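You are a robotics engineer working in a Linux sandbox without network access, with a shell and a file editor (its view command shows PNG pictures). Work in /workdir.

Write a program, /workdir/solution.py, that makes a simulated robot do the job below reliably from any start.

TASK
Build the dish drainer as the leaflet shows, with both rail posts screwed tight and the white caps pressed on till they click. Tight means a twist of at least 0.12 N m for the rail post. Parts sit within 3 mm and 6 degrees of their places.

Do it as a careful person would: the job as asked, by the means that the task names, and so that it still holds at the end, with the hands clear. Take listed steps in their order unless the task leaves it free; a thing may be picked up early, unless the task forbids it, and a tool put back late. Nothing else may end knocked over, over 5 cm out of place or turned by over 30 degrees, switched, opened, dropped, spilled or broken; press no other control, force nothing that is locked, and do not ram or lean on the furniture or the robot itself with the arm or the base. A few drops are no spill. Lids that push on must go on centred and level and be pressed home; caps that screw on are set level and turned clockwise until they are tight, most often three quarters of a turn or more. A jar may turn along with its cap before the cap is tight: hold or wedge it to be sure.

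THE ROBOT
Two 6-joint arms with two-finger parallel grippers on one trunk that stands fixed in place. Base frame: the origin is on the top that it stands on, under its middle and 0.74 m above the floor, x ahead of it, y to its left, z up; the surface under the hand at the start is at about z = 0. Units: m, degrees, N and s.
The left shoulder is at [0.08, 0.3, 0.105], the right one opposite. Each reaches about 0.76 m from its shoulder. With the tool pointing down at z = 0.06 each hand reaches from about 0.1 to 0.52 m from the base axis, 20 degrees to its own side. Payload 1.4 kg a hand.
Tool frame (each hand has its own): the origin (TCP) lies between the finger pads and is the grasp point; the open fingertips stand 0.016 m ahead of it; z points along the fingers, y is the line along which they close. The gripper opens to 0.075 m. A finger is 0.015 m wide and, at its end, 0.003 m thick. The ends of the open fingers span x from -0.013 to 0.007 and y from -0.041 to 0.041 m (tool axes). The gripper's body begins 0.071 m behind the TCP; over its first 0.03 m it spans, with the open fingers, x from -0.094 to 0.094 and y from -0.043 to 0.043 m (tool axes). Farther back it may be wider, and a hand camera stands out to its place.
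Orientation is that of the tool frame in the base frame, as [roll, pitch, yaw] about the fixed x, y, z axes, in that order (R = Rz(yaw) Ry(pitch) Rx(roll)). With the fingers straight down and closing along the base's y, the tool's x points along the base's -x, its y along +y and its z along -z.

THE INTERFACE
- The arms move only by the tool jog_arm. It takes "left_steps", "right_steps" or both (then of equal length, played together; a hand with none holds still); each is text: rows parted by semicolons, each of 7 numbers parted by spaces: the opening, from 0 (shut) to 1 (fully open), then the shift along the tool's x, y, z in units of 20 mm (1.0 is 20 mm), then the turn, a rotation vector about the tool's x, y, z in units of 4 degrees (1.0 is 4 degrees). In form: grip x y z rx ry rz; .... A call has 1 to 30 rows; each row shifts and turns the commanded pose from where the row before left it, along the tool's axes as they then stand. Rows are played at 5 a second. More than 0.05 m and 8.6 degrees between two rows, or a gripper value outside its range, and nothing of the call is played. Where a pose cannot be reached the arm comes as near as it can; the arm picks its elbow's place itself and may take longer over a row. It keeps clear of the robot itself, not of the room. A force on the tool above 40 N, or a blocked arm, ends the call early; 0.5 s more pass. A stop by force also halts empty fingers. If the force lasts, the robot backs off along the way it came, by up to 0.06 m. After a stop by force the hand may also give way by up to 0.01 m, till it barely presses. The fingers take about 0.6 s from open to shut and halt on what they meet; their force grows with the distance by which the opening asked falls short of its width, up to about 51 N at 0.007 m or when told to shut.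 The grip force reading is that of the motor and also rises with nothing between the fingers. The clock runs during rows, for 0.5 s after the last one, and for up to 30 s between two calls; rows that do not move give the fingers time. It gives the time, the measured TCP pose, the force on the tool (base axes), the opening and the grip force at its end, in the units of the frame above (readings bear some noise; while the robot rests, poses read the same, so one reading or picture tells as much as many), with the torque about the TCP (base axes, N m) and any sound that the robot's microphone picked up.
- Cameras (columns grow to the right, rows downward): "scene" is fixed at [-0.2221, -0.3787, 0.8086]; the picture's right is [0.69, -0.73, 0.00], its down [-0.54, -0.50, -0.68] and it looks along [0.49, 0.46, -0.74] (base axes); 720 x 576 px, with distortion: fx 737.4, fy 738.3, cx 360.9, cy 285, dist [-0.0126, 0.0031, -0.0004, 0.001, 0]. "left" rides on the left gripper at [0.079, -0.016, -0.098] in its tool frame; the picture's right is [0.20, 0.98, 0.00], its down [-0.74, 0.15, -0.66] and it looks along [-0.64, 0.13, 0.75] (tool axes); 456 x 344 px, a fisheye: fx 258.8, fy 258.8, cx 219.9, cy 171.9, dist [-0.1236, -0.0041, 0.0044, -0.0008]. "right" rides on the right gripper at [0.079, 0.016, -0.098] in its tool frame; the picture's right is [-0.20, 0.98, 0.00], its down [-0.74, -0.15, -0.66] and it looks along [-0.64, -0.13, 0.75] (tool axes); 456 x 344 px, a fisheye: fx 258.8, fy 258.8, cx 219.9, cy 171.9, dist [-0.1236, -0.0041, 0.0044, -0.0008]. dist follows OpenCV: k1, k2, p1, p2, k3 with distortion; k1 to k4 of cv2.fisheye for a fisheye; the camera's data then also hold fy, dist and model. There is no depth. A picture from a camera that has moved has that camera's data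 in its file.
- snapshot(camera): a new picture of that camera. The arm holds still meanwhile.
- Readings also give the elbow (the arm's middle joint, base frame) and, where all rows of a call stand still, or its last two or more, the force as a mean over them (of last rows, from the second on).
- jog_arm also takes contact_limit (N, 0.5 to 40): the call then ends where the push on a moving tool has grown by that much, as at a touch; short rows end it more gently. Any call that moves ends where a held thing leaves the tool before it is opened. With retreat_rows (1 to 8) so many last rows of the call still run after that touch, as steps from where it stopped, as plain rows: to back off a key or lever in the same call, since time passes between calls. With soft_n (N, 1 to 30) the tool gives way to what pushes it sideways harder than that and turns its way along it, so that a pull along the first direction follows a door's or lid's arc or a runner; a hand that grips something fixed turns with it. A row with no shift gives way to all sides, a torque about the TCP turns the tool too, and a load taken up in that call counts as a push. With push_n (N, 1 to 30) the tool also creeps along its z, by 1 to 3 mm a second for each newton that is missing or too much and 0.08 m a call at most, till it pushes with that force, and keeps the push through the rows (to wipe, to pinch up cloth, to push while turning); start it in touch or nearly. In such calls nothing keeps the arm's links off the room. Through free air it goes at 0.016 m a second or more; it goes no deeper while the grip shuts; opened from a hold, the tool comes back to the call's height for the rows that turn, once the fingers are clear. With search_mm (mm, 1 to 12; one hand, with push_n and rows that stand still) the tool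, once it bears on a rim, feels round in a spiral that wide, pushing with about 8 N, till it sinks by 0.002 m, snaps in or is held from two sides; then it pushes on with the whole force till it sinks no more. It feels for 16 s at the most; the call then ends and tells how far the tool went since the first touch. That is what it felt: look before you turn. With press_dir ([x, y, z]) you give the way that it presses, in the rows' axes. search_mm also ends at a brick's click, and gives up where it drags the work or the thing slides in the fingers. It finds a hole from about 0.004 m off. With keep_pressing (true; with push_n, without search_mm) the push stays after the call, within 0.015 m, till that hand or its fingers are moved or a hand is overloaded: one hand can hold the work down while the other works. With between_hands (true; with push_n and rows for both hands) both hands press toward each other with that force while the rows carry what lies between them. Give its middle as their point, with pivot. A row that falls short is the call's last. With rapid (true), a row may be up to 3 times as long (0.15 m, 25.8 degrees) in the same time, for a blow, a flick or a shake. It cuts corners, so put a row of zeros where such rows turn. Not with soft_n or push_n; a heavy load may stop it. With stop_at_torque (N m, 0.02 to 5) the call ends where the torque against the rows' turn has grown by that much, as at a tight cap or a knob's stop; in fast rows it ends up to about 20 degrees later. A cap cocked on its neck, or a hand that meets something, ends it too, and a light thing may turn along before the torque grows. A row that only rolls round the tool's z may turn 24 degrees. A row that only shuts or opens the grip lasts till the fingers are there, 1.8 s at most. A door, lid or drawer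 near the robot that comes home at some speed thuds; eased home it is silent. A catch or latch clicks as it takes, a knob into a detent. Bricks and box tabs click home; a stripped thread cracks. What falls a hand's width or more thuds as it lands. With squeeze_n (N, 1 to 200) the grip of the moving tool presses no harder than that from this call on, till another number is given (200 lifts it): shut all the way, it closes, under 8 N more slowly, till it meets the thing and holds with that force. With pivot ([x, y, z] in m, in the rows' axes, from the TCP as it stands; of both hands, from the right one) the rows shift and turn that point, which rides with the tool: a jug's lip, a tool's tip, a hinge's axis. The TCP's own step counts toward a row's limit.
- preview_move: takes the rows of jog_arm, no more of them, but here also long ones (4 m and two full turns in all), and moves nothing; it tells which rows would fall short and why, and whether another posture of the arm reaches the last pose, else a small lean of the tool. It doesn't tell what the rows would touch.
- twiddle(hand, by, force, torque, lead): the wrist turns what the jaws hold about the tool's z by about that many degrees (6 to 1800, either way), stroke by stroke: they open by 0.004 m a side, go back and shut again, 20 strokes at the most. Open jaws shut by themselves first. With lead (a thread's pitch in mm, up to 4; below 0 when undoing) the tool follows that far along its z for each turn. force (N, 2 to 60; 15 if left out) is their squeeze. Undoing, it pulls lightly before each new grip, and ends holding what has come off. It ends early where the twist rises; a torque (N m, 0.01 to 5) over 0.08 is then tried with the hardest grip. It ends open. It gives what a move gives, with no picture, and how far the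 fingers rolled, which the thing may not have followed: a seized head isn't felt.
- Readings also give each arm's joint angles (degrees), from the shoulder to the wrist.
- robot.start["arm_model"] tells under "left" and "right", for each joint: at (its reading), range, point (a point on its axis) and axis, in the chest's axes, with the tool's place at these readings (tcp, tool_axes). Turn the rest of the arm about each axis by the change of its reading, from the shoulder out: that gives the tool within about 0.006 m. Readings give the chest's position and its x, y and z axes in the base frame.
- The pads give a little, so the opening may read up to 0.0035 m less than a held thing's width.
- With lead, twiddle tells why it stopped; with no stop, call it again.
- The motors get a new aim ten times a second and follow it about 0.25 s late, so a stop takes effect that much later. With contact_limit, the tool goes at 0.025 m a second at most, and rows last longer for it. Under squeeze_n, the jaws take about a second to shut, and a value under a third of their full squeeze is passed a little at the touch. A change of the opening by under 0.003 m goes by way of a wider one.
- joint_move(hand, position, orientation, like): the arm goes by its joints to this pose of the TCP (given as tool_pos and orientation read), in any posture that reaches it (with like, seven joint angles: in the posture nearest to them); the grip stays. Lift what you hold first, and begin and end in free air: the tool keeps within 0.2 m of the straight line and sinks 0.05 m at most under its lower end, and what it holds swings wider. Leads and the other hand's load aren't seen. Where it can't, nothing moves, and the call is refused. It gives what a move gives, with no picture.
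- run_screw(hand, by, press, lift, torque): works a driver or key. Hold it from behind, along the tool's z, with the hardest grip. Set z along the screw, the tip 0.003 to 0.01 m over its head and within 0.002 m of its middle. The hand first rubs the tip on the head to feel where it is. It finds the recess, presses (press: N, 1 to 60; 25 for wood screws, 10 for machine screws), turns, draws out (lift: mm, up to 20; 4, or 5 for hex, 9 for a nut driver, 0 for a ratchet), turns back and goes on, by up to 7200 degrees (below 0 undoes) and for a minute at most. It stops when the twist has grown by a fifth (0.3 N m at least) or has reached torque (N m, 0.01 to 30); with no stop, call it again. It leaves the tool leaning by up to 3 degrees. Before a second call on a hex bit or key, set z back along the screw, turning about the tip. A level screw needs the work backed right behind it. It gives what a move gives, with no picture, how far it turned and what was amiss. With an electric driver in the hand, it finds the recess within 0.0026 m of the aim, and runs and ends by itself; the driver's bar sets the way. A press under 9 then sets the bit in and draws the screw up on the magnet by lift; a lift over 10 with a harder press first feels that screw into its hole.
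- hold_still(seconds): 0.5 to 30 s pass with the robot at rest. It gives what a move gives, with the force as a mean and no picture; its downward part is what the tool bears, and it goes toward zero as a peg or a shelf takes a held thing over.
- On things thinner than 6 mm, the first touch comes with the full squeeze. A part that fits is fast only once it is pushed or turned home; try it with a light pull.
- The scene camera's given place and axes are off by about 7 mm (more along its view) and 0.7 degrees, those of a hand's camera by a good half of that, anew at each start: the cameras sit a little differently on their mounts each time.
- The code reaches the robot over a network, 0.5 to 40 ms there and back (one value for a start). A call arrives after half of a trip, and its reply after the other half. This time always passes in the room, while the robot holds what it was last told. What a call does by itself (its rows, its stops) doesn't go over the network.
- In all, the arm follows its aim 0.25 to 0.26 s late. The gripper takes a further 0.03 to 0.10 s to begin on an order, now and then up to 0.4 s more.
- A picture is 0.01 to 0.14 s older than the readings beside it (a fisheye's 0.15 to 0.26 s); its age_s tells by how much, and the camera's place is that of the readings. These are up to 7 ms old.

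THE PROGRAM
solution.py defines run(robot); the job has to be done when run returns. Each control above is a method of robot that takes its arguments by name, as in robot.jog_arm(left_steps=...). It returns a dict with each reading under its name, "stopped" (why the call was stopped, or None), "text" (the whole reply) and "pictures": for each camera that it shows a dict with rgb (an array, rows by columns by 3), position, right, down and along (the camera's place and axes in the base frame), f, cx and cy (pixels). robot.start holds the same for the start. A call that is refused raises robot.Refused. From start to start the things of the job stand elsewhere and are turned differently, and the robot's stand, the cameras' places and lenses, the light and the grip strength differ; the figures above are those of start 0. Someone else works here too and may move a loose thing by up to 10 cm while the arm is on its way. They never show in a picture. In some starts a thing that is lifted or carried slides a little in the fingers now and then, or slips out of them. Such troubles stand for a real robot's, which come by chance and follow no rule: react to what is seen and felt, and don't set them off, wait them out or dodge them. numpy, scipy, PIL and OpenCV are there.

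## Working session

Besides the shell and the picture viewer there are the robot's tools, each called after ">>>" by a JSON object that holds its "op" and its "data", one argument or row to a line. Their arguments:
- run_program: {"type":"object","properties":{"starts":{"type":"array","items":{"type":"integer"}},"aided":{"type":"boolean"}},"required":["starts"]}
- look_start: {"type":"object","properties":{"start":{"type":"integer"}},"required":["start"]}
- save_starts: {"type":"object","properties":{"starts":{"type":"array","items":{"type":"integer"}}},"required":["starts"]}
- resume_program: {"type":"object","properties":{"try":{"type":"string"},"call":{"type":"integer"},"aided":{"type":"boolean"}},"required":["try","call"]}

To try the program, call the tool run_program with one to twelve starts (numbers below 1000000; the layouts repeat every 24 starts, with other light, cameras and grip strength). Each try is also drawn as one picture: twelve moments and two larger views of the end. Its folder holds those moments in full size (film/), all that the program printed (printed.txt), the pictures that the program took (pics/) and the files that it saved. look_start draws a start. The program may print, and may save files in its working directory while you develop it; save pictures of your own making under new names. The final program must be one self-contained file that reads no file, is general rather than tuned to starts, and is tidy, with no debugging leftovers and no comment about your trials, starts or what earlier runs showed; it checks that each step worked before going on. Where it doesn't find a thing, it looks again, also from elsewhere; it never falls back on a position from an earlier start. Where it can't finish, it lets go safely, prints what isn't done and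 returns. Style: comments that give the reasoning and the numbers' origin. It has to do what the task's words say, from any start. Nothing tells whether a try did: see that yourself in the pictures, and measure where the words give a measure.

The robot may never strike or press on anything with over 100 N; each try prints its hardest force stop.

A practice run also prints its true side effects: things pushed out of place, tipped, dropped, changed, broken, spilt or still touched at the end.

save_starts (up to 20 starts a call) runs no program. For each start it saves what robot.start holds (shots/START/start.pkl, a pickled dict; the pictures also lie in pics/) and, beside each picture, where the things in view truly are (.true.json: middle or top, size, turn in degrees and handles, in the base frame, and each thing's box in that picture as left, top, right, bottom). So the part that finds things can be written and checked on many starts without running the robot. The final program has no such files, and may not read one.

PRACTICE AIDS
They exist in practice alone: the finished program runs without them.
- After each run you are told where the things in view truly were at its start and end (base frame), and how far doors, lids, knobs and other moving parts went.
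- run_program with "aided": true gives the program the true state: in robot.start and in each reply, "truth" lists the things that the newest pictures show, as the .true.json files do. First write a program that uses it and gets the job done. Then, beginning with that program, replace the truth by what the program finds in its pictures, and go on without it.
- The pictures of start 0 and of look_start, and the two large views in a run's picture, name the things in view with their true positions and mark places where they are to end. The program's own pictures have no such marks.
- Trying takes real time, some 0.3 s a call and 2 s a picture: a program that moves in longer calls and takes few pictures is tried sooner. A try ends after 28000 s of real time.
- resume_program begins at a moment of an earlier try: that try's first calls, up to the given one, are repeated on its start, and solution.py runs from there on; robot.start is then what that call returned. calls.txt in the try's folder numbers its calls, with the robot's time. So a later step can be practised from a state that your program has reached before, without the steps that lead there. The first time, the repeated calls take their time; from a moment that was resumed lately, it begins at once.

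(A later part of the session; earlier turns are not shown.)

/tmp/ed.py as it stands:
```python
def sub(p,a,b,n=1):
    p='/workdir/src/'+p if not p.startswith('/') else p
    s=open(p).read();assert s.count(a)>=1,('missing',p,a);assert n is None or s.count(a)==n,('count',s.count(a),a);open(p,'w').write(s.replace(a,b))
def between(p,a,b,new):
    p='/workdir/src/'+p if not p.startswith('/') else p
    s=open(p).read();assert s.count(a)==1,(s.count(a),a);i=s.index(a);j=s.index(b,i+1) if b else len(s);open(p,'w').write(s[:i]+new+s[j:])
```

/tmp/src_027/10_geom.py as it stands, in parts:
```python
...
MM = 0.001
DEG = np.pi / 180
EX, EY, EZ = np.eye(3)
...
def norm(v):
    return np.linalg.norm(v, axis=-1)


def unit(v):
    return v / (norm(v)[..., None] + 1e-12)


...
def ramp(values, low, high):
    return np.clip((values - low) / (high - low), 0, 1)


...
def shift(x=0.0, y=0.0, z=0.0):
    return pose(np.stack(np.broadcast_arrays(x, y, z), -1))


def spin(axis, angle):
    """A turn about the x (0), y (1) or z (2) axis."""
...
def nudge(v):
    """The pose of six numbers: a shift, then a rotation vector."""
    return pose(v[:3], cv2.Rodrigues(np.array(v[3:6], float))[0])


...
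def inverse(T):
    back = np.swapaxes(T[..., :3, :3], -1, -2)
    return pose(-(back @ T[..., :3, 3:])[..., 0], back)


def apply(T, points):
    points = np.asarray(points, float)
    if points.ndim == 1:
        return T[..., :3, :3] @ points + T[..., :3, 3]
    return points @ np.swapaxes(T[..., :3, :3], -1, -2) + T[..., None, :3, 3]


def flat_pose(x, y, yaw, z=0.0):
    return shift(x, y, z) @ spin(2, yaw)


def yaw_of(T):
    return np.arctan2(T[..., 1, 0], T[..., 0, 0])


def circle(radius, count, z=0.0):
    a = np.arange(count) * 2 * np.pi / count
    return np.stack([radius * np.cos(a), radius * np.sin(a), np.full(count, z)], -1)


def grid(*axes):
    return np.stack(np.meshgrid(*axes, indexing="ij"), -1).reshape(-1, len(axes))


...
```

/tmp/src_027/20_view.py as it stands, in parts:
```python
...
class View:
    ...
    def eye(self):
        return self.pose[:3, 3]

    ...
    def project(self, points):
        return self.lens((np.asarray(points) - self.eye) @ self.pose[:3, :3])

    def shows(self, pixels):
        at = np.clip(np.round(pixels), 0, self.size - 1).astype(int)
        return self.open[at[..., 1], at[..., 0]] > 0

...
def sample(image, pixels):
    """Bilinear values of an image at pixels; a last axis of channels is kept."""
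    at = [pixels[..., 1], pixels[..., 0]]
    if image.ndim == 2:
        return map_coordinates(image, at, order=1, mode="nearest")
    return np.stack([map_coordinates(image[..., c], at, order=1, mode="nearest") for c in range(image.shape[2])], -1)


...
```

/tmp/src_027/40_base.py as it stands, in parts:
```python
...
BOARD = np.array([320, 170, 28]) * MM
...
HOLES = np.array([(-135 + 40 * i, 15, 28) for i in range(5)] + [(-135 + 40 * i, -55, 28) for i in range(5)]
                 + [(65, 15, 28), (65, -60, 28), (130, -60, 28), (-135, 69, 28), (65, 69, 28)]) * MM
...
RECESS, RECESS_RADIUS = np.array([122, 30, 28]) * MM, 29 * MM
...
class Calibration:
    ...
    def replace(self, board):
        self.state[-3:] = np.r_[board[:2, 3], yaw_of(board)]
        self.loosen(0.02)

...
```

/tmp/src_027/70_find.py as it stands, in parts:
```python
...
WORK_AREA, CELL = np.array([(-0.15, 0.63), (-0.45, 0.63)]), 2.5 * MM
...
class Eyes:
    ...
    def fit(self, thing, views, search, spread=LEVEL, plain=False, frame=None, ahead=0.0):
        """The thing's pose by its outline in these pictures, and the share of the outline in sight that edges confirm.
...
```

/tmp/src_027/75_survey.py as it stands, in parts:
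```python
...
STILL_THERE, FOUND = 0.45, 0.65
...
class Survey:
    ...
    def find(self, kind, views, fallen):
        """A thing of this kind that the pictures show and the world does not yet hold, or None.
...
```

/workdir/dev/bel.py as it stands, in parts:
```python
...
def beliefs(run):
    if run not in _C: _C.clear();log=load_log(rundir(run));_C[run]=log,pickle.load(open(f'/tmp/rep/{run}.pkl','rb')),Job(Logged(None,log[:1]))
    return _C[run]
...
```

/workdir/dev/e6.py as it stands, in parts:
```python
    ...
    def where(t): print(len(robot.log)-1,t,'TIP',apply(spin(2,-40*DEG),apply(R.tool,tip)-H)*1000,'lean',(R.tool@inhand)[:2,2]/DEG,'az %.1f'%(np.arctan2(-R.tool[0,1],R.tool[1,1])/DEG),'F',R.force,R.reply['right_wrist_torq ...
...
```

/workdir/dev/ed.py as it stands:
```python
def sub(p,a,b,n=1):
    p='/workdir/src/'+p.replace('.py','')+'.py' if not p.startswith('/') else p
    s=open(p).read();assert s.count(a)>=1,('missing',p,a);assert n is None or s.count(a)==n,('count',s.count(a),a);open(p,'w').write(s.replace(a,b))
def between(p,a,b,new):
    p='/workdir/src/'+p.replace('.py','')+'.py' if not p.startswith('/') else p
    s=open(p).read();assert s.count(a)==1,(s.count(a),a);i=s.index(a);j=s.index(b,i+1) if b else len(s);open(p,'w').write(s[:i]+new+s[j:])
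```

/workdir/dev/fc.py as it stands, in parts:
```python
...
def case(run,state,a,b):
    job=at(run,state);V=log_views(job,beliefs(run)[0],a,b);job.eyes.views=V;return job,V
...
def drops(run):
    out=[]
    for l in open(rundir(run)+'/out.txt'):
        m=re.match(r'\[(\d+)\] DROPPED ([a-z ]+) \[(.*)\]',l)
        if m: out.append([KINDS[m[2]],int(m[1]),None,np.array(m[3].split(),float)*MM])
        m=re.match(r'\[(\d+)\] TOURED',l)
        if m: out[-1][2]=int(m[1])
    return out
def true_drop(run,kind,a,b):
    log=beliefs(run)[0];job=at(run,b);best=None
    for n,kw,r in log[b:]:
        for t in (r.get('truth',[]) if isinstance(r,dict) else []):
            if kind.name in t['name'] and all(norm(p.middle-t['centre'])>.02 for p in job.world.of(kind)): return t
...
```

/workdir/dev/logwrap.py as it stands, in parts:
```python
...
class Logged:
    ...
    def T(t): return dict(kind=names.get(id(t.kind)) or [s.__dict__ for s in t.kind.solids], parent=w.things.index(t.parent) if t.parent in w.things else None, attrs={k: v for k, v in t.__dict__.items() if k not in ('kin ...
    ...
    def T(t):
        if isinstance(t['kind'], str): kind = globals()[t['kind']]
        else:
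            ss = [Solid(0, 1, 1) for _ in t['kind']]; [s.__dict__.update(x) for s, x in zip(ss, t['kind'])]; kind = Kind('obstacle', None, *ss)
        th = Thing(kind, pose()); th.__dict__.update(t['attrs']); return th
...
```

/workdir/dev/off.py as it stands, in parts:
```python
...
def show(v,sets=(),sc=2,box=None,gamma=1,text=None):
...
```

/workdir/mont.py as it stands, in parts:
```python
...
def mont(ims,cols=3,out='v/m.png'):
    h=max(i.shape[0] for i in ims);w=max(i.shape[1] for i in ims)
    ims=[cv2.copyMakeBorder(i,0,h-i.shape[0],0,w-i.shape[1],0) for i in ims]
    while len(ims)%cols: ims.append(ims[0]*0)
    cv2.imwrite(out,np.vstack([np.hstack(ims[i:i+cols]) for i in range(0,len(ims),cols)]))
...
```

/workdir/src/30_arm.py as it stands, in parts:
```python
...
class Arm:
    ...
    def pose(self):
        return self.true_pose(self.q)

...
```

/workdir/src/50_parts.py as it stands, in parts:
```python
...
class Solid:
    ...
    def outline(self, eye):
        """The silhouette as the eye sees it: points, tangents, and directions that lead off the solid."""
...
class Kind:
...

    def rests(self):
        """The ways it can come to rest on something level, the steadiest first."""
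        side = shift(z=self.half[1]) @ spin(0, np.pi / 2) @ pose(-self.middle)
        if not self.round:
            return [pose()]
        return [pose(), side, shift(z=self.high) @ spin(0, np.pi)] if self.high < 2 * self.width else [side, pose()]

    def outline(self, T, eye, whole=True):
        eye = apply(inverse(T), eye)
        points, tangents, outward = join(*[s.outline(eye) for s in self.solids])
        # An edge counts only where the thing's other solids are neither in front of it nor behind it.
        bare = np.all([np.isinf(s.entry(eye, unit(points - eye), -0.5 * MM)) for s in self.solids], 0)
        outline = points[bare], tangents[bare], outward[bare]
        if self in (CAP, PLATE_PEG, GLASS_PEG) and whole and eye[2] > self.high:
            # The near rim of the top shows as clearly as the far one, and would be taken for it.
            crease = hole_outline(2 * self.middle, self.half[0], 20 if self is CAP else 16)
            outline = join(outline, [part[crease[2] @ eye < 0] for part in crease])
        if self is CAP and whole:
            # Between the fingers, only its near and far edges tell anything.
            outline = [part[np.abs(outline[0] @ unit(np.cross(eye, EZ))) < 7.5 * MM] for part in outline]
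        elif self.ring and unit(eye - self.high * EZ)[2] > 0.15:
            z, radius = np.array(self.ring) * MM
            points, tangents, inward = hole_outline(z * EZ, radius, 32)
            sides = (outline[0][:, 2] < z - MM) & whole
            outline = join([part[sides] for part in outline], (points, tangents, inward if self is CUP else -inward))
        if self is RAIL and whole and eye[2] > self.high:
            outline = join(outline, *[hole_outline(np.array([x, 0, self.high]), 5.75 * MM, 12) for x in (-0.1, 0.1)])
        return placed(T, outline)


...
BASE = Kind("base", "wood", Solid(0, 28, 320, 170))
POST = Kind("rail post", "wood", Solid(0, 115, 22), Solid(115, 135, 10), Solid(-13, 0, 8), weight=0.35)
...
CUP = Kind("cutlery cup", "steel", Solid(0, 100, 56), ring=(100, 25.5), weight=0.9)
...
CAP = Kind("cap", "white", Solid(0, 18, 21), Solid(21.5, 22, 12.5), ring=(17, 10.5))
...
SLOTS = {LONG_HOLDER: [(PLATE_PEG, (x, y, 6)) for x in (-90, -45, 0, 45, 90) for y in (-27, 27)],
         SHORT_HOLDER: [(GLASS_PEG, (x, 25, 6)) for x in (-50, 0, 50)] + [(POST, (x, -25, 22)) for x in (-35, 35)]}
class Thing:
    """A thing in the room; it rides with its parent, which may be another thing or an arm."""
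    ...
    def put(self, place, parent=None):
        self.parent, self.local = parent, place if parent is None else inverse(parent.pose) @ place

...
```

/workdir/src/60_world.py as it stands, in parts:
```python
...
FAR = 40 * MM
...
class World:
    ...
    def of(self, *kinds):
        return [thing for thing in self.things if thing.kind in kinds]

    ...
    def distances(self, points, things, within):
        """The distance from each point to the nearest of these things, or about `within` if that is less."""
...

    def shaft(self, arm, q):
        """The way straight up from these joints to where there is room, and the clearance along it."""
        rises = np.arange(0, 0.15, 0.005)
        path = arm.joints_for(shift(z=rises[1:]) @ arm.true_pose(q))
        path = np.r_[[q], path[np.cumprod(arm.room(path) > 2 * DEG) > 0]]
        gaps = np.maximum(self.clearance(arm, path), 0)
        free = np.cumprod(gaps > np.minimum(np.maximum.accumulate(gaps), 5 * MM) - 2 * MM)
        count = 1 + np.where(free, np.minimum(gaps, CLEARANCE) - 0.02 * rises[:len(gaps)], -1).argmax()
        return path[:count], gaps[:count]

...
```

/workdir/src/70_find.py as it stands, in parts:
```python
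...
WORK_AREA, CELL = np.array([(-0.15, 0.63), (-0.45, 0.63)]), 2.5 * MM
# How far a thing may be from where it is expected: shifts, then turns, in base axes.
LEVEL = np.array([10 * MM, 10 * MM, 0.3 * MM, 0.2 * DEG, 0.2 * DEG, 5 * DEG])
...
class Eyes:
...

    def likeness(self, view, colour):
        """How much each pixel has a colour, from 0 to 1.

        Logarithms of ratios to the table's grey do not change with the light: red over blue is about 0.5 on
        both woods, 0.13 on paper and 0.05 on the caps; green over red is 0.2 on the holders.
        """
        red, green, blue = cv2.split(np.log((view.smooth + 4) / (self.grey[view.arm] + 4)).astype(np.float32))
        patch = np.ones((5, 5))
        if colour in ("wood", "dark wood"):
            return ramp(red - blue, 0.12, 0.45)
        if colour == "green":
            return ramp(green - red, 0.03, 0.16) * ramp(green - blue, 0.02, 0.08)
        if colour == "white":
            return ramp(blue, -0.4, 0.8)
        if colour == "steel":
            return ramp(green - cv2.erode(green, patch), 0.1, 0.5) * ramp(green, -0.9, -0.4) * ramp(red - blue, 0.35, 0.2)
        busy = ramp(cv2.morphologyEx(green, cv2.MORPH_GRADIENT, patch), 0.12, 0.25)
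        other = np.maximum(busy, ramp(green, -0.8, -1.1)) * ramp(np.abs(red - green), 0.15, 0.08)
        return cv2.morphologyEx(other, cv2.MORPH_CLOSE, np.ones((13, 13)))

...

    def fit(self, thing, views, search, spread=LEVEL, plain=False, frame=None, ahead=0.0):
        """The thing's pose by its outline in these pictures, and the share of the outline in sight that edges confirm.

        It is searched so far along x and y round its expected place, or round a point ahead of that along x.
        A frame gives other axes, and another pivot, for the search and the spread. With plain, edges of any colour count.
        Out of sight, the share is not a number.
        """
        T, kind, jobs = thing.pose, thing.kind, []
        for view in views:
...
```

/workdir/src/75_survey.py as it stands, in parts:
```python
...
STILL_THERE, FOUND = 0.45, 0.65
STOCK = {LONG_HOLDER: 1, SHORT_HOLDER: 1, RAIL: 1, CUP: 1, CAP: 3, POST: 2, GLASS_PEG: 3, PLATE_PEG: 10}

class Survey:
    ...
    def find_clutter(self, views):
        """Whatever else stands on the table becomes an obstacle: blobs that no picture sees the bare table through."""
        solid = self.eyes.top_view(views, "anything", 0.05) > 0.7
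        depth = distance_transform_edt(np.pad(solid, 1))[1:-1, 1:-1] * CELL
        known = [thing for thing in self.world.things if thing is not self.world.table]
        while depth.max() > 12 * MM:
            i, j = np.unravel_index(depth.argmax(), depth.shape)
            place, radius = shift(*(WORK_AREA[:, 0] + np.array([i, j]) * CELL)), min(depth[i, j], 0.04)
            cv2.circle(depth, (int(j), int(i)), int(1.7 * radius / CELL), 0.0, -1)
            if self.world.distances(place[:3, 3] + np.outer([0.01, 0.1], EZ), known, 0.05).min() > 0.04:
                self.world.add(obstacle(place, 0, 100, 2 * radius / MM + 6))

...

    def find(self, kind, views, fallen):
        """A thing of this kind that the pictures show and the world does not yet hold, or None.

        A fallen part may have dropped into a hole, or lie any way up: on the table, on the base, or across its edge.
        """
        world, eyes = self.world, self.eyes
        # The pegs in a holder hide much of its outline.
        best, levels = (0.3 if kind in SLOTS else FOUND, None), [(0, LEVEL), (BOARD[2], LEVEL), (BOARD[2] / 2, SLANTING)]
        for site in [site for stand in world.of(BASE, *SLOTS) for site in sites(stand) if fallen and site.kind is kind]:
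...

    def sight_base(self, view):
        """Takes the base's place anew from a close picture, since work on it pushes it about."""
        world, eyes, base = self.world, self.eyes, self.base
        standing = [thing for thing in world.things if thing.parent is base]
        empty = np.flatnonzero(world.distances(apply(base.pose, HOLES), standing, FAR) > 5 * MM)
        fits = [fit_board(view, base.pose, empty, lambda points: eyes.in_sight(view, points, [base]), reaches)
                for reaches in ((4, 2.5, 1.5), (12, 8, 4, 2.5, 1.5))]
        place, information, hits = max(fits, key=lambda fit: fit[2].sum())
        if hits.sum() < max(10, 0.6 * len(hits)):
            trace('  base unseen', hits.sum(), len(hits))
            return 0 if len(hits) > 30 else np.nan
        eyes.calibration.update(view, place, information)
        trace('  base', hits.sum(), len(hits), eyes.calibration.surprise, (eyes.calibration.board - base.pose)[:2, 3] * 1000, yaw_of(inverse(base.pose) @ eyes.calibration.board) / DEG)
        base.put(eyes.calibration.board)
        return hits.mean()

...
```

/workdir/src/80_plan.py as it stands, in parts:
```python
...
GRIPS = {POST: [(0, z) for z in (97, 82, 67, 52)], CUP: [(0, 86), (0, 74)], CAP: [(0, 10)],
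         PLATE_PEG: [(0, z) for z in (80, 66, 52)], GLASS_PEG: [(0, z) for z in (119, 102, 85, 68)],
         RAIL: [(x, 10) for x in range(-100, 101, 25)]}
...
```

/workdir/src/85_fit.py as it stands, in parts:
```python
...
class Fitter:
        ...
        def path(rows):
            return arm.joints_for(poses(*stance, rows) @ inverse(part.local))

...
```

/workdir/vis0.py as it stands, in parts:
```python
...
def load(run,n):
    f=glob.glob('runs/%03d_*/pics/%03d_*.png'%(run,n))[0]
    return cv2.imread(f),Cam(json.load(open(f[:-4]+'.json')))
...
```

View /workdir/v/m.png

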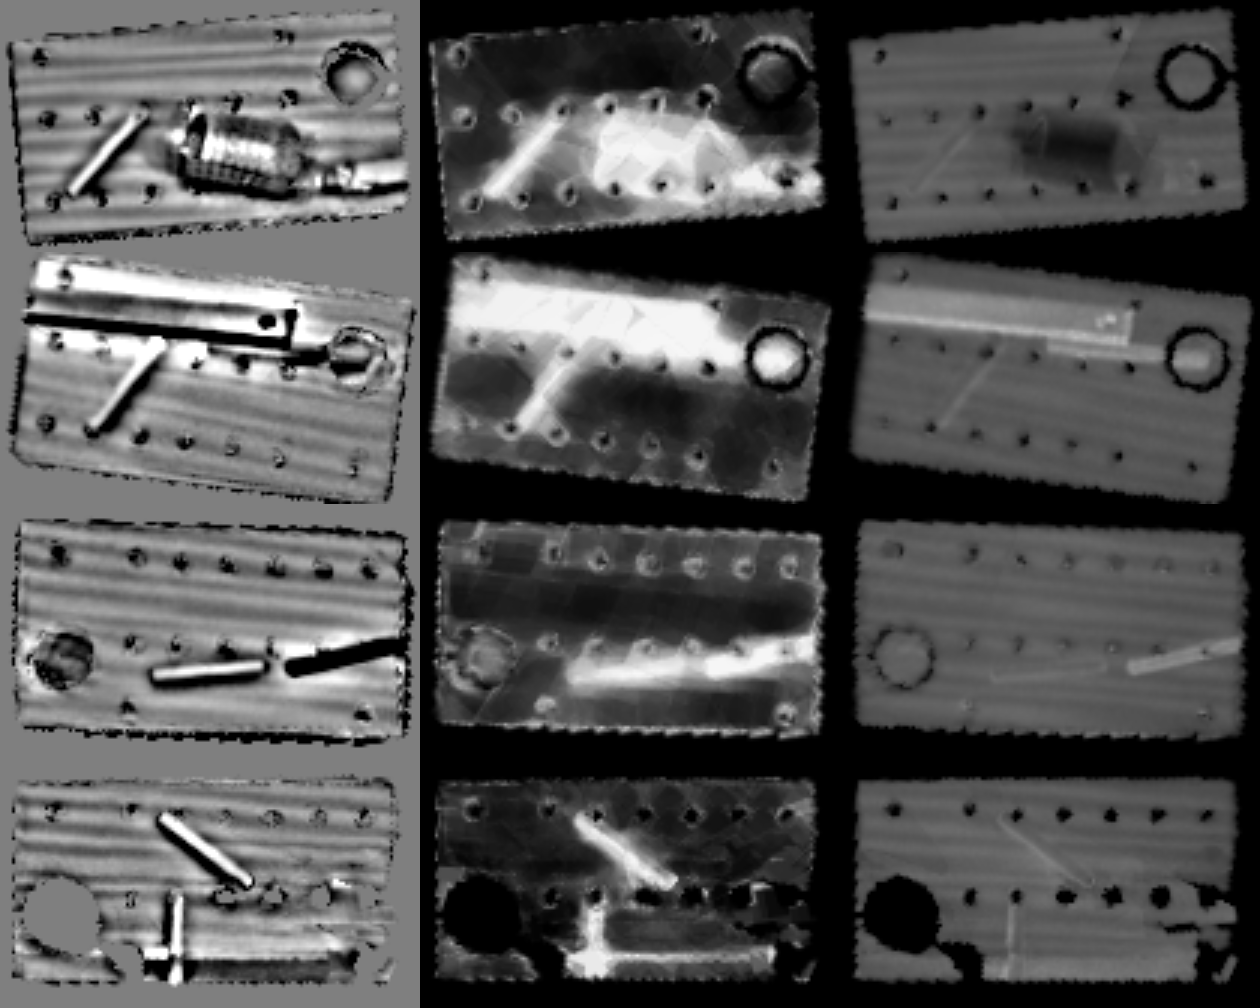

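```bash
cd /workdir && cp -r src /tmp/src_029 && cat > /tmp/e.py <<'EOF'
exec(open('/workdir/dev/ed.py').read())
between('70_find','    def likeness(self','    def fit(self','''    def shades(self, view):
        """Red, green and blue as logarithms of ratios to the table's grey; their differences do not change with the light."""
        return cv2.split(np.log((view.smooth + 4) / (self.grey[view.arm] + 4)).astype(np.float32))

    def likeness(self, view, colour):
        """How much each pixel has a colour, from 0 to 1.

        Red over blue is about 0.5 on both woods, 0.13 on paper and 0.05 on the caps; green over red is 0.2 on the holders.
        """
        (red, green, blue), patch = self.shades(view), np.ones((5, 5))
        if colour in ("wood", "dark wood"):
            return ramp(red - blue, 0.12, 0.45)
        if colour == "green":
            return ramp(green - red, 0.03, 0.16) * ramp(green - blue, 0.02, 0.08)
        if colour == "white":
            return ramp(blue, -0.4, 0.8)
        if colour == "steel":
            return ramp(green - cv2.erode(green, patch), 0.1, 0.5) * ramp(green, -0.9, -0.4) * ramp(red - blue, 0.35, 0.2)
        busy = ramp(cv2.morphologyEx(green, cv2.MORPH_GRADIENT, patch), 0.12, 0.25)
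        other = np.maximum(busy, ramp(green, -0.8, -1.1)) * ramp(np.abs(red - green), 0.15, 0.08)
        return cv2.morphologyEx(other, cv2.MORPH_CLOSE, np.ones((13, 13)))

    def novelty(self, view, colour):
        """How much each pixel looks like a fallen part, and unlike the bare ground; not a number where there is no such."""
        world, (base,) = self.world, self.world.of(BASE)
        rays = view.rays(grid(*[np.arange(1, size, 3) for size in view.size]))
        ground, board = [view.eye + rays * (z - view.eye[2]) / np.minimum(rays[:, 2:], -1e-3) for z in (0, BOARD[2])]
        # Wood and white also stand out on the holders and on the robot's plates.
        others = [thing for thing in world.things if thing not in (world.table, base)
                  and (colour == "steel" or thing.kind in GRIPS or thing.kind.half[2] > BASE.half[2])]
        free, board = np.isinf(world.depths(view.eye, rays, others + view.limbs, 3 * MM)), apply(inverse(base.pose), board)
        plain = np.isinf(world.depths(view.eye, rays, [base] + world.unseen, 3 * MM)) & (ground[:, 0] > TABLE_EDGE)
        wooden = ((np.abs(board[:, :2]) < BASE.half[:2] - 3 * MM).all(1) & (norm(board[:, None] - HOLES).min(1) > 10 * MM)
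                  & (np.abs(norm(board - RECESS) - RECESS_RADIUS + 4 * MM) > 8 * MM))
        plain, wooden = [view.open * cv2.resize((free & mask).reshape(view.size[0] // 3, -1).T.astype(np.float32), view.size)
                         for mask in (plain, wooden)]
        red, green, _ = self.shades(view)
        on_plain = on_wood = self.likeness(view, "anything" if colour == "steel" else colour)
        if colour == "wood":
            # On its own kind of wood, a round part is a bright ridge between shadows.
            on_wood = 3 * (green - cv2.GaussianBlur(green * wooden, (0, 0), 8) / (cv2.GaussianBlur(wooden, (0, 0), 8) + 1e-3))
        elif colour == "dark wood":
            on_wood = ramp(red - green - np.sum((red - green) * wooden) / (wooden.sum() + 1), 0.01, 0.07)
        elif colour == "steel":
            on_wood = 1 - self.likeness(view, "wood")
        return np.where(plain > 0.5, on_plain, np.where(wooden > 0.5, np.clip(on_wood, -0.6, 1), np.nan))

    def in_sight(self, view, points, ignore=(), swell=1.5 * MM):
        things = [thing for thing in self.world.things if thing is not self.world.table and thing not in ignore]
        depths = self.world.depths(view.eye, unit(points - view.eye), things + view.limbs, swell)
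        return view.shows(view.project(points)) & (depths > norm(points - view.eye))

    def top_view(self, images, z):
        """A map of the work area at height z, as the mean of an image for each view."""
        xs, ys = [np.arange(low, high, 4 * CELL) + 1.5 * CELL for low, high in WORK_AREA]
        points, total, weights = grid(xs, ys, [z]), 0, 0.05

        def fine(values):
            return cv2.resize(values.reshape(len(xs), len(ys), -1).astype(np.float32), None, fx=4, fy=4)

        for view, image in images.items():
            rays, pixels = points - view.eye, view.project(points)
            weight = np.clip(0.25 ** 2 * -rays[:, 2] / norm(rays) ** 3, 0, 1) * view.shows(pixels)
            weight[weight > 0] *= self.in_sight(view, points[weight > 0], swell=4 * MM)
            values = cv2.remap(image, fine(pixels), None, cv2.INTER_LINEAR)
            total, weights = total + fine(weight) * np.nan_to_num(values), weights + fine(weight) * np.isfinite(values)
        return total / weights

    def guesses(self, kind, rest, images, count):
        """The likeliest poses of a thing that rests so: its cross-section is slid and turned over the top view."""
        middle, standing = apply(rest, kind.middle)[2], kind.round and abs(rest[2, 2]) > 0.9
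        picture = self.top_view(images, middle + (0.97 * kind.half[2] if standing else 0.5 * kind.half[1] * kind.round))
        cells = int(norm(kind.half) / CELL) + 5
        section = grid(*[np.arange(-cells, cells + 1) * CELL] * 2, [middle])
        yaws, scores = np.arange(0, 1 if standing else 180, 4) * DEG, []
        for yaw in yaws:
            distance = kind.solids[0].distance(apply(inverse(spin(2, yaw) @ rest), section)).reshape(2 * cells + 1, -1)
            if kind is CUP and standing:
                distance = np.abs(distance + MM) - 3 * MM
            inside, band = distance < 0, (distance > 2 * MM) & (distance < 10 * MM)
            kernel = inside / inside.sum() - band / band.sum()
            scores.append(cv2.filter2D(picture, -1, kernel, borderType=cv2.BORDER_REPLICATE))
        best, turns, found = np.max(scores, 0), np.argmax(scores, 0), []
        for _ in range(count):
            i, j = np.unravel_index(best.argmax(), best.shape)
            found.append((best[i, j], flat_pose(*(WORK_AREA[:, 0] + np.array([i, j]) * CELL), yaws[turns[i, j]]) @ rest))
            cv2.circle(best, (int(j), int(i)), int(max(kind.half.max(), 0.018) / CELL), -1.0, -1)
        return [(score, place) for score, place in found if score > 0.14]

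''')
sub('70_find','''# How far a thing may be''','''TABLE_EDGE = -0.11      # x; the floor, which has the colour of the parts, shows a little behind the robot
# How far a thing may be''')
sub('75_survey','self.eyes.top_view(views, "anything", 0.05)','self.eyes.top_view({view: self.eyes.likeness(view, "anything") for view in views}, 0.05)')
between('50_parts','    def rests(self):','    def outline(self, T','''    def rests(self):
        """The ways it can come to rest on something level, the steadiest first."""
        side = shift(z=self.half[1]) @ spin(0, np.pi / 2) @ pose(-self.middle)
        if self.high > 2 * self.width:
            return [side]
        return [pose(), side] + [shift(z=self.high) @ spin(0, np.pi)] * (self is CAP)

''')
sub('60_world','''    def shaft(self''','''    def settled(self, kind, place):
        """The pose in which a level part comes to rest when it is let down, flat or across the edge of something low."""
        middle, skin = apply(place, kind.middle), apply(place, kind.solids[0].skin(5 * MM))
        skin = skin[skin[:, 2] < skin[:, 2].min() + 1.5 * MM]
        heights = np.arange(0, 0.05, MM)
        inside = self.distances(skin[:, None] * [1, 1, 0] + np.outer(heights - MM / 2, EZ), self.things, MM) < 0
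        rises, along = (inside * heights).max(1) - skin[:, 2], place[:3, 2 if kind.round else 0]
        slopes = np.linspace(-0.5, 0.5, 101)
        rise = (rises - np.outer(slopes, (skin - middle)[:, :2] @ along[:2])).max(1)
        best = (rise + 3 * MM * np.abs(slopes)).argmin()
        return pose(middle) @ nudge(np.r_[rise[best] * EZ, slopes[best] * np.cross(along, EZ)]) @ pose(-middle) @ place

    def shaft(self''')
between('75_survey','    def find(self, kind','    def sight_base','''    def find(self, kind, views):
        """A thing of this kind that stands on the table as it should and that the world does not yet hold, or None."""
        eyes, images = self.eyes, {view: self.eyes.likeness(view, kind.colour) for view in views}
        # The pegs in a holder hide much of its outline.
        best = 0.3 if kind in SLOTS else FOUND, None
        for score, guess in eyes.guesses(kind, pose(), images, 1 if kind in SLOTS else 6):
            thing = Thing(kind, guess)
            for search in (8 * MM if kind.round else 20 * MM, 2 * MM):
                place, support = eyes.fit(thing, views, search)
                thing.put(place)
            if support > best[0]:
                trace('  guess', kind.name, score, support, thing.middle * 1000, place[:3, 2])
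                best = support, thing
            if best[1] and best[0] + score > 1.1:
                break
        return best[1]

    def find_fallen(self, kind, views):
        """The likeliest place of a part that has fallen, on the table, on something low or across its edge, and its merit."""
        world, eyes, found = self.world, self.eyes, [(0, None)]
        images = {view: eyes.novelty(view, kind.colour) for view in views}
        for z, rest in product((0, BOARD[2] / 2, BOARD[2]), kind.rests()):
            for score, guess in eyes.guesses(kind, shift(z=z) @ rest, images, 2):
                thing = Thing(kind, world.settled(kind, guess))
                if abs((thing.middle - apply(guess, kind.middle))[2]) > 9 * MM:
                    continue
                for search in (10 * MM, 4 * MM, 2 * MM):
                    place, support = eyes.fit(thing, views, search)
                    thing.put(place)
                print('  fallen', '%.2f %.2f' % (score, support), z, int(rest[2, 2] > .5), thing.middle * 1000, place[:3, 2 if kind.round else 0], world.distances(thing.skin, world.things, FAR).min() * 1000 // 1)  # trace
                found.append((score + np.nan_to_num(support), thing))
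        return max(found, key=lambda each: each[0])

''')
EOF
python3 /tmp/e.py; cat > dev/ff.py <<'EOF'
# python3 dev/ff.py START... : fallen finder on the drop set
exec(open('/workdir/dev/fc.py').read())
def trace(*a): pass
for s in sys.argv[2:]:
    run=f'029_start{s}';known=[];ims=[]
    for kind,a,b,p in drops(run):
        t=true_drop(run,kind,a,b);job,V=case(run,b,a,b);job.world.things+=known;t0=time.time()
        if sys.argv[1]!='all' and kind.name.replace(' ','')!=sys.argv[1] and os.path.exists(f'/tmp/ff_{s}_{a}.pkl'):
            known.append(Thing(kind,pickle.load(open(f'/tmp/ff_{s}_{a}.pkl','rb'))));continue
        o=io.StringIO()
        with contextlib.redirect_stdout(o): m,th=job.survey.find_fallen(kind,V)
        d=norm(th.middle-t['centre'])*1000 if t and th else np.nan
        rows=[l.split() for l in o.getvalue().splitlines() if 'fallen' in l];P=[np.array(re.findall(r'\[(.*?)\]',l)[0].split(),float) for l in o.getvalue().splitlines() if 'fallen' in l]
        sec=max([float(r[1])+np.nan_to_num(float(r[2])) for r,q in zip(rows,P) if norm(q-th.middle*1000)>25]+[0]) if th else 0
        print(s,kind.name,'m %.2f second %.2f d %.0f t %.0f'%(m,sec,d,time.time()-t0),t and t['tilt'],th and int(np.arccos(th.pose[2,2])/DEG))
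        if d>7 or not th: print(t and np.array(t['centre'])*1000);print(o.getvalue(),end='')
        if th:
            known.append(th);pickle.dump(th.pose,open(f'/tmp/ff_{s}_{a}.pkl','wb'))
EOF
(OMP_NUM_THREADS=1 python3 dev/ff.py all 0 1 2 > /tmp/o1 & OMP_NUM_THREADS=1 python3 dev/ff.py all 6 8 17 > /tmp/o2; wait); cat /tmp/o1 /tmp/o2
```

```text
0 cutlery cup m 1.38 second 0.89 d 2 t 4 90 90
0 cloth rail m 1.53 second 0.77 d 8 t 4 0 0
[386.  90.  36.]
  fallen 0.63 0.90 0.028 1 [380.44  95.5   36.34] [-0.03  1.   -0.  ] 0.0
  fallen 0.33 0.44 0.028 1 [378.52 208.95  35.9 ] [-0.02  1.   -0.  ] -1.0
  fallen 0.43 0.75 0.028 0 [382.46  94.74  39.48] [-0.03  1.   -0.  ] -1.0
  fallen 0.23 0.50 0.028 0 [374.55 214.97  39.87] [-0.09  1.    0.  ] -1.0
0 rail post m 1.06 second 0.45 d nan t 3 None 89
0 plate peg m 1.53 second 0.77 d 7 t 3 90 90
0 glass peg m 1.57 second 0.99 d 7 t 3 90 90
[416.  -6.  34.]
  fallen 0.68 0.89 0.028 0 [411.43  -0.5   33.6 ] [ 0.03  1.   -0.  ] -1.0
  fallen 0.36 0.63 0.028 0 [412.77  57.45  33.82] [-0.03 -1.   -0.  ] 0.0
0 cap m 1.42 second 0.50 d nan t 4 None 0
1 cutlery cup m 1.57 second 1.01 d 9 t 5 90 90
[340. 171.  56.]
  fallen 0.27 0.41 0.014 1 [339.21 -49.98  71.98] [-0. -0.  1.] -5.0
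  fallen 0.20 0.39 0.014 1 [381.73   1.86  72.01] [ 0. -0.  1.] -2.0
  fallen 0.30 0.47 0.028 1 [386.58 -39.65  71.89] [-0. -0.  1.] -3.0
  fallen 0.21 0.37 0.028 1 [409.    40.85  77.97] [-0.  0.  1.] -1.0
  fallen 0.70 0.87 0.028 0 [331.25 167.5   56.21] [ 0.17  0.98 -0.  ] 0.0
  fallen 0.44 0.57 0.028 0 [435.21 261.92  56.15] [ 0.  1. -0.] 0.0
1 cloth rail m 1.51 second 0.80 d 11 t 5 92 89
[164. 324.  24.]
  fallen 0.71 0.68 0.014 1 [155.33 323.67  22.89] [0.59 0.81 0.07] -2.0
  fallen 0.35 0.39 0.014 1 [ 94.38 239.94  17.52] [ 0.54  0.84 -0.08] -1.0
  fallen 0.62 0.89 0.014 0 [155.23 317.95  26.53] [0.59 0.81 0.07] -1.0
  fallen 0.31 0.49 0.014 0 [ 98.87 239.28  21.46] [ 0.55  0.83 -0.08] 0.0
  fallen 0.68 0.60 0.028 1 [156.31 316.08  35.48] [0.62 0.77 0.18] 0.0
1 rail post m 1.09 second 0.45 d nan t 3 None 95
1 plate peg m 0.98 second 0.95 d 203 t 3 90 90
[348. 282.  34.]
  fallen 0.19 0.42 0 0 [-109.68 -274.51    5.84] [-0.01  1.    0.  ] 0.0
  fallen 0.18 0.40 0 0 [-109.61 -203.91    6.01] [-0.  1. -0.] 0.0
  fallen 0.24 0.71 0.028 0 [336.52 277.82  33.63] [ 0.74 -0.68 -0.  ] -1.0
  fallen 0.20 0.78 0.028 0 [357.43  79.08  33.82] [ 0.03 -1.   -0.  ] 0.0
1 glass peg m 1.28 second 0.75 d 12 t 3 90 89
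[469. 178.   6.]
  fallen 0.37 0.91 0 0 [457.37 173.79   5.98] [ 0.04 -1.    0.  ] 0.0
  fallen 0.24 0.51 0 0 [446.09 234.51   5.87] [ 0.15 -0.99 -0.  ] -8.0
  fallen 0.33 0.26 0.028 0 [293.94 -41.78  28.87] [0.3  0.89 0.33] 1.0
1 cap m 0.79 second 0.49 d nan t 4 None 179
2 cutlery cup m 0.91 second 0.87 d 33 t 5 90 89
[216.  -1.  43.]
  fallen 0.19 0.30 0 1 [ 31.59 227.81  55.99] [-0. -0.  1.] -1.0
  fallen 0.46 0.41 0 0 [176.11  -9.94  27.97] [ 0.02 -1.   -0.  ] -5.0
  fallen 0.42 0.49 0 0 [232.69  22.71  27.8 ] [-0.02 -1.    0.  ] -7.0
  fallen 0.24 0.51 0.028 1 [ 341.8  -162.13   71.99] [0. 0. 1.] -4.0
  fallen 0.36 0.47 0.028 0 [421.95  23.2   55.87] [0.04 1.   0.  ] 0.0
2 cloth rail m 1.39 second 0.73 d 12 t 5 0 0
[355.  38.  36.]
  fallen 0.46 0.93 0.028 1 [342.67  39.08  35.85] [-0.13  0.99 -0.  ] -1.0
  fallen 0.26 0.47 0.028 1 [325.96 158.71  36.  ] [-0.14  0.99  0.  ] -1.0
  fallen 0.30 0.78 0.028 0 [342.09  38.83  39.69] [-0.14  0.99 -0.  ] -1.0
  fallen 0.17 0.56 0.028 0 [322.68 159.1   40.02] [-0.2   0.98  0.  ] -1.0
2 rail post m 1.06 second 0.00 d nan t 3 None 113
2 plate peg m 1.04 second 0.74 d 23 t 3 90 89
[340. 198.  34.]
  fallen 0.35 0.69 0.028 0 [317.21 194.41  33.52] [ 0.44 -0.9   0.  ] -7.0
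  fallen 0.19 0.55 0.028 0 [301.37 227.01  33.71] [ 0.44 -0.9   0.  ] -1.0
2 glass peg m 1.55 second 0.81 d 14 t 3 90 90
[114.  84.   6.]
  fallen 0.58 0.96 0 0 [100.2   84.56   6.04] [ 0.21  0.98 -0.  ] -1.0
  fallen 0.30 0.51 0 0 [88.63 34.47  5.92] [0.22 0.98 0.  ] 0.0
6 cutlery cup m 1.28 second 0.91 d 5 t 4 90 90
6 cloth rail m 1.23 second 0.65 d 7 t 5 11 7
6 rail post m 0.93 second 0.00 d nan t 3 None 83
6 plate peg m 1.42 second 0.00 d 2 t 3 90 89
6 glass peg m 1.67 second 1.00 d 4 t 3 90 90
6 cap m 1.33 second 0.88 d nan t 5 None 0
8 cutlery cup m 1.05 second 0.99 d 235 t 5 90 89
[290. -31.  28.]
  fallen 0.26 0.38 0 1 [ 323.57 -263.75   50.  ] [ 0. -0.  1.] -2.0
  fallen 0.54 0.51 0 0 [ 354.35 -257.32   28.06] [ 1.   -0.02  0.  ] -9.0
  fallen 0.47 0.51 0 0 [260.51 -22.92  27.81] [ 0.01 -1.   -0.  ] -12.0
  fallen 0.21 0.58 0.014 1 [430.68 -93.78  71.89] [-0. -0.  1.] -7.0
  fallen 0.24 0.48 0.028 1 [369.72 -82.67  71.9 ] [-0.  0.  1.] -3.0
  fallen 0.39 0.60 0.028 0 [446.16 170.93  55.85] [ 0.01  1.   -0.01] 5.0
8 cloth rail m 1.64 second 0.90 d 6 t 5 11 5
8 rail post m 1.05 second 0.54 d nan t 3 None 93
8 plate peg m 1.01 second 0.00 d 5 t 3 90 89
8 glass peg m 1.39 second 0.75 d 5 t 3 90 89
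8 cap m 1.19 second 1.15 d nan t 5 None 0
17 cutlery cup m 1.41 second 1.07 d 2 t 4 90 89
17 cloth rail m 1.61 second 0.90 d 7 t 4 90 89
[356. 395.  12.]
  fallen 0.73 0.77 0 1 [363.27 396.29   7.8 ] [-0.98  0.17 -0.  ] -1.0
  fallen 0.34 0.32 0 1 [479.71 375.79   7.99] [-0.99  0.16 -0.  ] -1.0
  fallen 0.62 0.99 0 0 [362.96 392.6   11.64] [-0.98  0.18 -0.  ] -1.0
  fallen 0.42 0.48 0 0 [-106.28  149.4    12.09] [0.01 1.   0.  ] 0.0
17 rail post m 1.40 second 0.62 d nan t 3 None 88
17 plate peg m 1.43 second 1.09 d 4 t 3 90 90
17 glass peg m 1.72 second 1.12 d 3 t 3 90 90
17 cap m 1.34 second 0.53 d nan t 5 None 0
```

```bash
cd /workdir && cat > /tmp/e.py <<'EOF'
exec(open('/workdir/dev/ed.py').read())
sub('70_find','on_wood = 3 * (green','on_wood = 5 * (green');sub('70_find','np.clip(on_wood, -0.6, 1)','np.clip(on_wood, -0.7, 0.7)')
between('60_world','    def settled(self','    def shaft(self','''    def settled(self, kind, rest, place):
        """The pose in which a part rests on what is under this place: flat, or across the edge of something low."""
        middle = apply(place, kind.middle)
        place = flat_pose(*middle[:2], yaw_of(place @ inverse(rest))) @ rest
        middle, skin = apply(place, kind.middle), apply(place, kind.solids[0].skin(5 * MM))
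        skin, heights = skin[skin[:, 2] < 1.5 * MM], np.arange(0, 0.05, MM)
        inside = self.distances(skin[:, None] * [1, 1, 0] + np.outer(heights - MM / 2, EZ), self.things, MM) < 0
        along, slopes = place[:3, 2 if kind.round else 0], np.linspace(-0.5, 0.5, 101)
        rises = ((inside * heights).max(1) - np.outer(slopes, (skin - middle)[:, :2] @ along[:2])).max(1)
        best = (rises + 3 * MM * np.abs(slopes)).argmin()
        return pose(middle) @ nudge(np.r_[rises[best] * EZ, slopes[best] * np.cross(along, EZ)]) @ pose(-middle) @ place

''')
between('75_survey','    def find_fallen(self','    def sight_base','''    def find_fallen(self, kind, views):
        """The likeliest place of a part that has fallen, on the table, on something low or across its edge, and its merit."""
        world, eyes, found = self.world, self.eyes, [(0, None)]
        images = {view: eyes.novelty(view, kind.colour) for view in views}

        def fitted(rest, place, search):
            place, support = eyes.fit(Thing(kind, world.settled(kind, rest, place)), views, search)
            overlap = -world.distances(apply(place, kind.skin()), world.things, FAR).min()
            return np.nan_to_num(support) - ramp(overlap, 3 * MM, 30 * MM), place

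        for z, rest in product((0, BOARD[2] / 2, BOARD[2]), kind.rests()):
            for score, place in eyes.guesses(kind, shift(z=z) @ rest, images, 2):
                middle = apply(place, kind.middle)
                # The map hardly tells which way a stubby part lies.
                yaws = np.arange(0, 180 if kind in (CUP, CAP) and abs(rest[2, 2]) < 0.5 else 1, 15) * DEG
                place = max((fitted(rest, pose(middle) @ turn @ pose(-middle) @ place, max(kind.width / 3, 10 * MM))
                             for turn in spin(2, yaws)), key=lambda each: each[0])[1]
                for search in (5 * MM, 2 * MM):
                    support, place = fitted(rest, place, search)
                if abs((apply(place, kind.middle) - middle)[2]) < 10 * MM:
                    trace('  fallen', '%.2f %.2f' % (score, support), z, int(rest[2, 2] * 1.5), apply(place, kind.middle) * 1000, place[:3, 2 if kind.round else 0])
                    found.append((support + score / 2, place))
        merit, place = max(found, key=lambda each: each[0])
        if kind in DARK_SPOTS and merit and abs(place[2, 2]) < 0.7:
            ends = [place, place @ pose(2 * kind.middle) @ spin(1, np.pi)]
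            place = ends[eyes.darker(apply(np.array(ends), DARK_SPOTS[kind] * EZ), kind.width / 6, views)]
        return merit, place

''')
sub('70_find','''    def top_view(self''','''    def darker(self, points, size, views):
        """Which of the points has the darkest spot within a patch of this size round it."""
        total = np.zeros(len(points))
        for view in views:
            scale = view.focal[0] / norm(points[0] - view.eye)
            if self.in_sight(view, points).all():
                total += scale * sample(cv2.erode(self.shades(view)[0], np.ones([int(size * scale) | 1] * 2)), view.project(points))
        trace('  darker', total / 1000)
        return total.argmin()

    def top_view(self''')
sub('75_survey','''STOCK = {''','''# What tells a lying part's ends apart, by height: the post's steel stud, the cup's last holes, and the cap's mouth.
DARK_SPOTS = {POST: -7 * MM, CUP: 80 * MM, CAP: 1 * MM}
STOCK = {''')
EOF
python3 /tmp/e.py; cat > dev/ff.py <<'EOF'
# python3 dev/ff.py KIND|all START... : fallen finder on the drop set; crops -> /tmp/ff/
exec(open('/workdir/dev/fc.py').read())
trace=print;os.makedirs('/tmp/ff',exist_ok=True)
for s in sys.argv[2:]:
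    run=f'029_start{s}';known=[]
    for kind,a,b,p in drops(run):
        t=true_drop(run,kind,a,b);job,V=case(run,b,a,b);job.world.things+=known;t0=time.time();nm=kind.name.replace(' ','')
        if sys.argv[1]!='all' and nm not in sys.argv[1].split(','):
            if os.path.exists(f'/tmp/ff/{s}_{a}.pkl'): known.append(Thing(kind,pickle.load(open(f'/tmp/ff/{s}_{a}.pkl','rb'))))
            continue
        o=io.StringIO()
        with contextlib.redirect_stdout(o): m,place=job.survey.find_fallen(kind,V)
        th=m and Thing(kind,place);off=job.survey.base.middle-[x for x in beliefs(run)[0][0][2]['truth'] if 'base' in x['name']][0]['centre']
        d=norm(th.middle-off-t['centre'])*1000 if t and th else np.nan;L=[l for l in o.getvalue().splitlines() if 'fallen' in l]
        sec=max([float(l.split()[1])/2+float(l.split()[2]) for l in L if norm(np.array(re.findall(r'\[(.*?)\]',l)[0].split(),float)-th.middle*1000)>25]+[0]) if th else 0
        print(s,kind.name,'m %.2f second %.2f d %.0f t %.0f'%(m,sec,d,time.time()-t0),t and t['tilt'],th and int(np.arccos(th.pose[2,2])/DEG),*[l for l in o.getvalue().splitlines() if 'darker' in l])
        if d>7 or not th: print(t and (t['centre']+off)*1000);print(*L,sep='\n')
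        if th:
            known.append(th);pickle.dump(th.pose,open(f'/tmp/ff/{s}_{a}.pkl','wb'))
            vs=sorted([v for v in V if v.shows(v.project(th.skin)).mean()>.8],key=lambda v:norm(v.eye-th.middle)) or V;h=max(norm(kind.half)*1300,22)
            for k,v in enumerate(vs[:2]):
                px=v.project(th.middle[None])[0];cv2.imwrite(f'/tmp/ff/{nm}_{int(s):02d}_{k}.png',cv2.resize(show(v,[v.project(kind.outline(th.pose,v.eye)[0][::2]),v.project(apply(th.pose,kind.high*EZ[None]))],sc=100/h,box=np.r_[px-h,px+h],text=f'{s} {m:.2f}',gamma=.8),(200,200)))
EOF
(OMP_NUM_THREADS=1 python3 dev/ff.py all 0 1 2 3 4 6 > /tmp/o1 & OMP_NUM_THREADS=1 python3 dev/ff.py all 8 9 11 13 17 22 > /tmp/o2; wait); cat /tmp/o1 /tmp/o2 | grep -v fallen | sort -k2,3 -s | grep second; python3 - <<'EOF'
exec(open('dev/off.py').read())
mont([cv2.imread(f) for k in('railpost','cutlerycup','cap') for f in sorted(glob.glob(f'/tmp/ff/{k}_*_0.png'))],6)
EOF
```

```text
0 cloth rail m 1.14 second 0.60 d 1 t 4 0 0
8 cloth rail m 1.24 second 0.68 d 1 t 6 11 5
0 cutlery cup m 1.14 second 0.73 d 6 t 16 90 90   darker [-0.56 -0.3 ]
8 cutlery cup m 1.09 second 0.73 d 2 t 14 90 90   darker [-0.8  0.4]
0 glass peg m 1.09 second 0.77 d 1 t 3 90 89
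8 glass peg m 1.01 second 0.48 d 1 t 4 90 89
0 plate peg m 1.16 second 0.72 d 4 t 3 90 90
8 plate peg m 0.91 second 0.64 d 2 t 3 90 90
0 rail post m 0.90 second 0.29 d nan t 4 None 89   darker [-2.8  0.8]
8 rail post m 0.69 second 0.35 d nan t 4 None 86   darker [ 0.67 -0.32]Traceback (most recent call last):
  File "/workdir/dev/ff.py", line 12, in <module>
    with contextlib.redirect_stdout(o): m,place=job.survey.find_fallen(kind,V)
                                                ~~~~~~~~~~~~~~~~~~~~~~^^^^^^^^
  File "/workdir/src/75_survey.py", line 127, in find_fallen
    place = max((fitted(rest, pose(middle) @ turn @ pose(-middle) @ place, max(kind.width / 3, 10 * MM))
            ~~~^^^^^^^^^^^^^^^^^^^^^^^^^^^^^^^^^^^^^^^^^^^^^^^^^^^^^^^^^^^^^^^^^^^^^^^^^^^^^^^^^^^^^^^^^
                 for turn in spin(2, yaws)), key=lambda each: each[0])[1]
                 ^^^^^^^^^^^^^^^^^^^^^^^^^^^^^^^^^^^^^^^^^^^^^^^^^^^^^
  File "/workdir/src/75_survey.py", line 127, in <genexpr>
    place = max((fitted(rest, pose(middle) @ turn @ pose(-middle) @ place, max(kind.width / 3, 10 * MM))
                 ~~~~~~^^^^^^^^^^^^^^^^^^^^^^^^^^^^^^^^^^^^^^^^^^^^^^^^^^^^^^^^^^^^^^^^^^^^^^^^^^^^^^^^^
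  File "/workdir/src/75_survey.py", line 118, in fitted
    place, support = eyes.fit(Thing(kind, world.settled(kind, rest, place)), views, search)
                                          ~~~~~~~~~~~~~^^^^^^^^^^^^^^^^^^^
  File "/workdir/src/60_world.py", line 113, in settled
    inside = self.distances(skin[:, None] * [1, 1, 0] + np.outer(heights - MM / 2, EZ), self.things, MM) < 0
             ~~~~~~~~~~~~~~^^^^^^^^^^^^^^^^^^^^^^^^^^^^^^^^^^^^^^^^^^^^^^^^^^^^^^^^^^^^^^^^^^^^^^^^^^^^^
  File "/workdir/src/60_world.py", line 61, in distances
    least, most, nearest = flat.min(0), flat.max(0), np.full(len(flat), within)
                           ~~~~~~~~^^^
    return umr_minimum(a, axis, None, out, keepdims, initial, where)
ValueError: zero-size array to reduction operation minimum which has no identity
Traceback (most recent call last):
  File "/workdir/dev/ff.py", line 12, in <module>
    with contextlib.redirect_stdout(o): m,place=job.survey.find_fallen(kind,V)
                                                ~~~~~~~~~~~~~~~~~~~~~~^^^^^^^^
  File "/workdir/src/75_survey.py", line 127, in find_fallen
    place = max((fitted(rest, pose(middle) @ turn @ pose(-middle) @ place, max(kind.width / 3, 10 * MM))
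            ~~~^^^^^^^^^^^^^^^^^^^^^^^^^^^^^^^^^^^^^^^^^^^^^^^^^^^^^^^^^^^^^^^^^^^^^^^^^^^^^^^^^^^^^^^^^
  File "/workdir/src/75_survey.py", line 127, in <genexpr>
    place = max((fitted(rest, pose(middle) @ turn @ pose(-middle) @ place, max(kind.width / 3, 10 * MM))
                 ~~~~~~^^^^^^^^^^^^^^^^^^^^^^^^^^^^^^^^^^^^^^^^^^^^^^^^^^^^^^^^^^^^^^^^^^^^^^^^^^^^^^^^^
  File "/workdir/src/75_survey.py", line 118, in fitted
    place, support = eyes.fit(Thing(kind, world.settled(kind, rest, place)), views, search)
                                          ~~~~~~~~~~~~~^^^^^^^^^^^^^^^^^^^
  File "/workdir/src/60_world.py", line 113, in settled
    inside = self.distances(skin[:, None] * [1, 1, 0] + np.outer(heights - MM / 2, EZ), self.things, MM) < 0
             ~~~~~~~~~~~~~~^^^^^^^^^^^^^^^^^^^^^^^^^^^^^^^^^^^^^^^^^^^^^^^^^^^^^^^^^^^^^^^^^^^^^^^^^^^^^
  File "/workdir/src/60_world.py", line 61, in distances
    least, most, nearest = flat.min(0), flat.max(0), np.full(len(flat), within)
                           ~~~~~~~~^^^
ValueError: zero-size array to reduction operation minimum which has no identity
```

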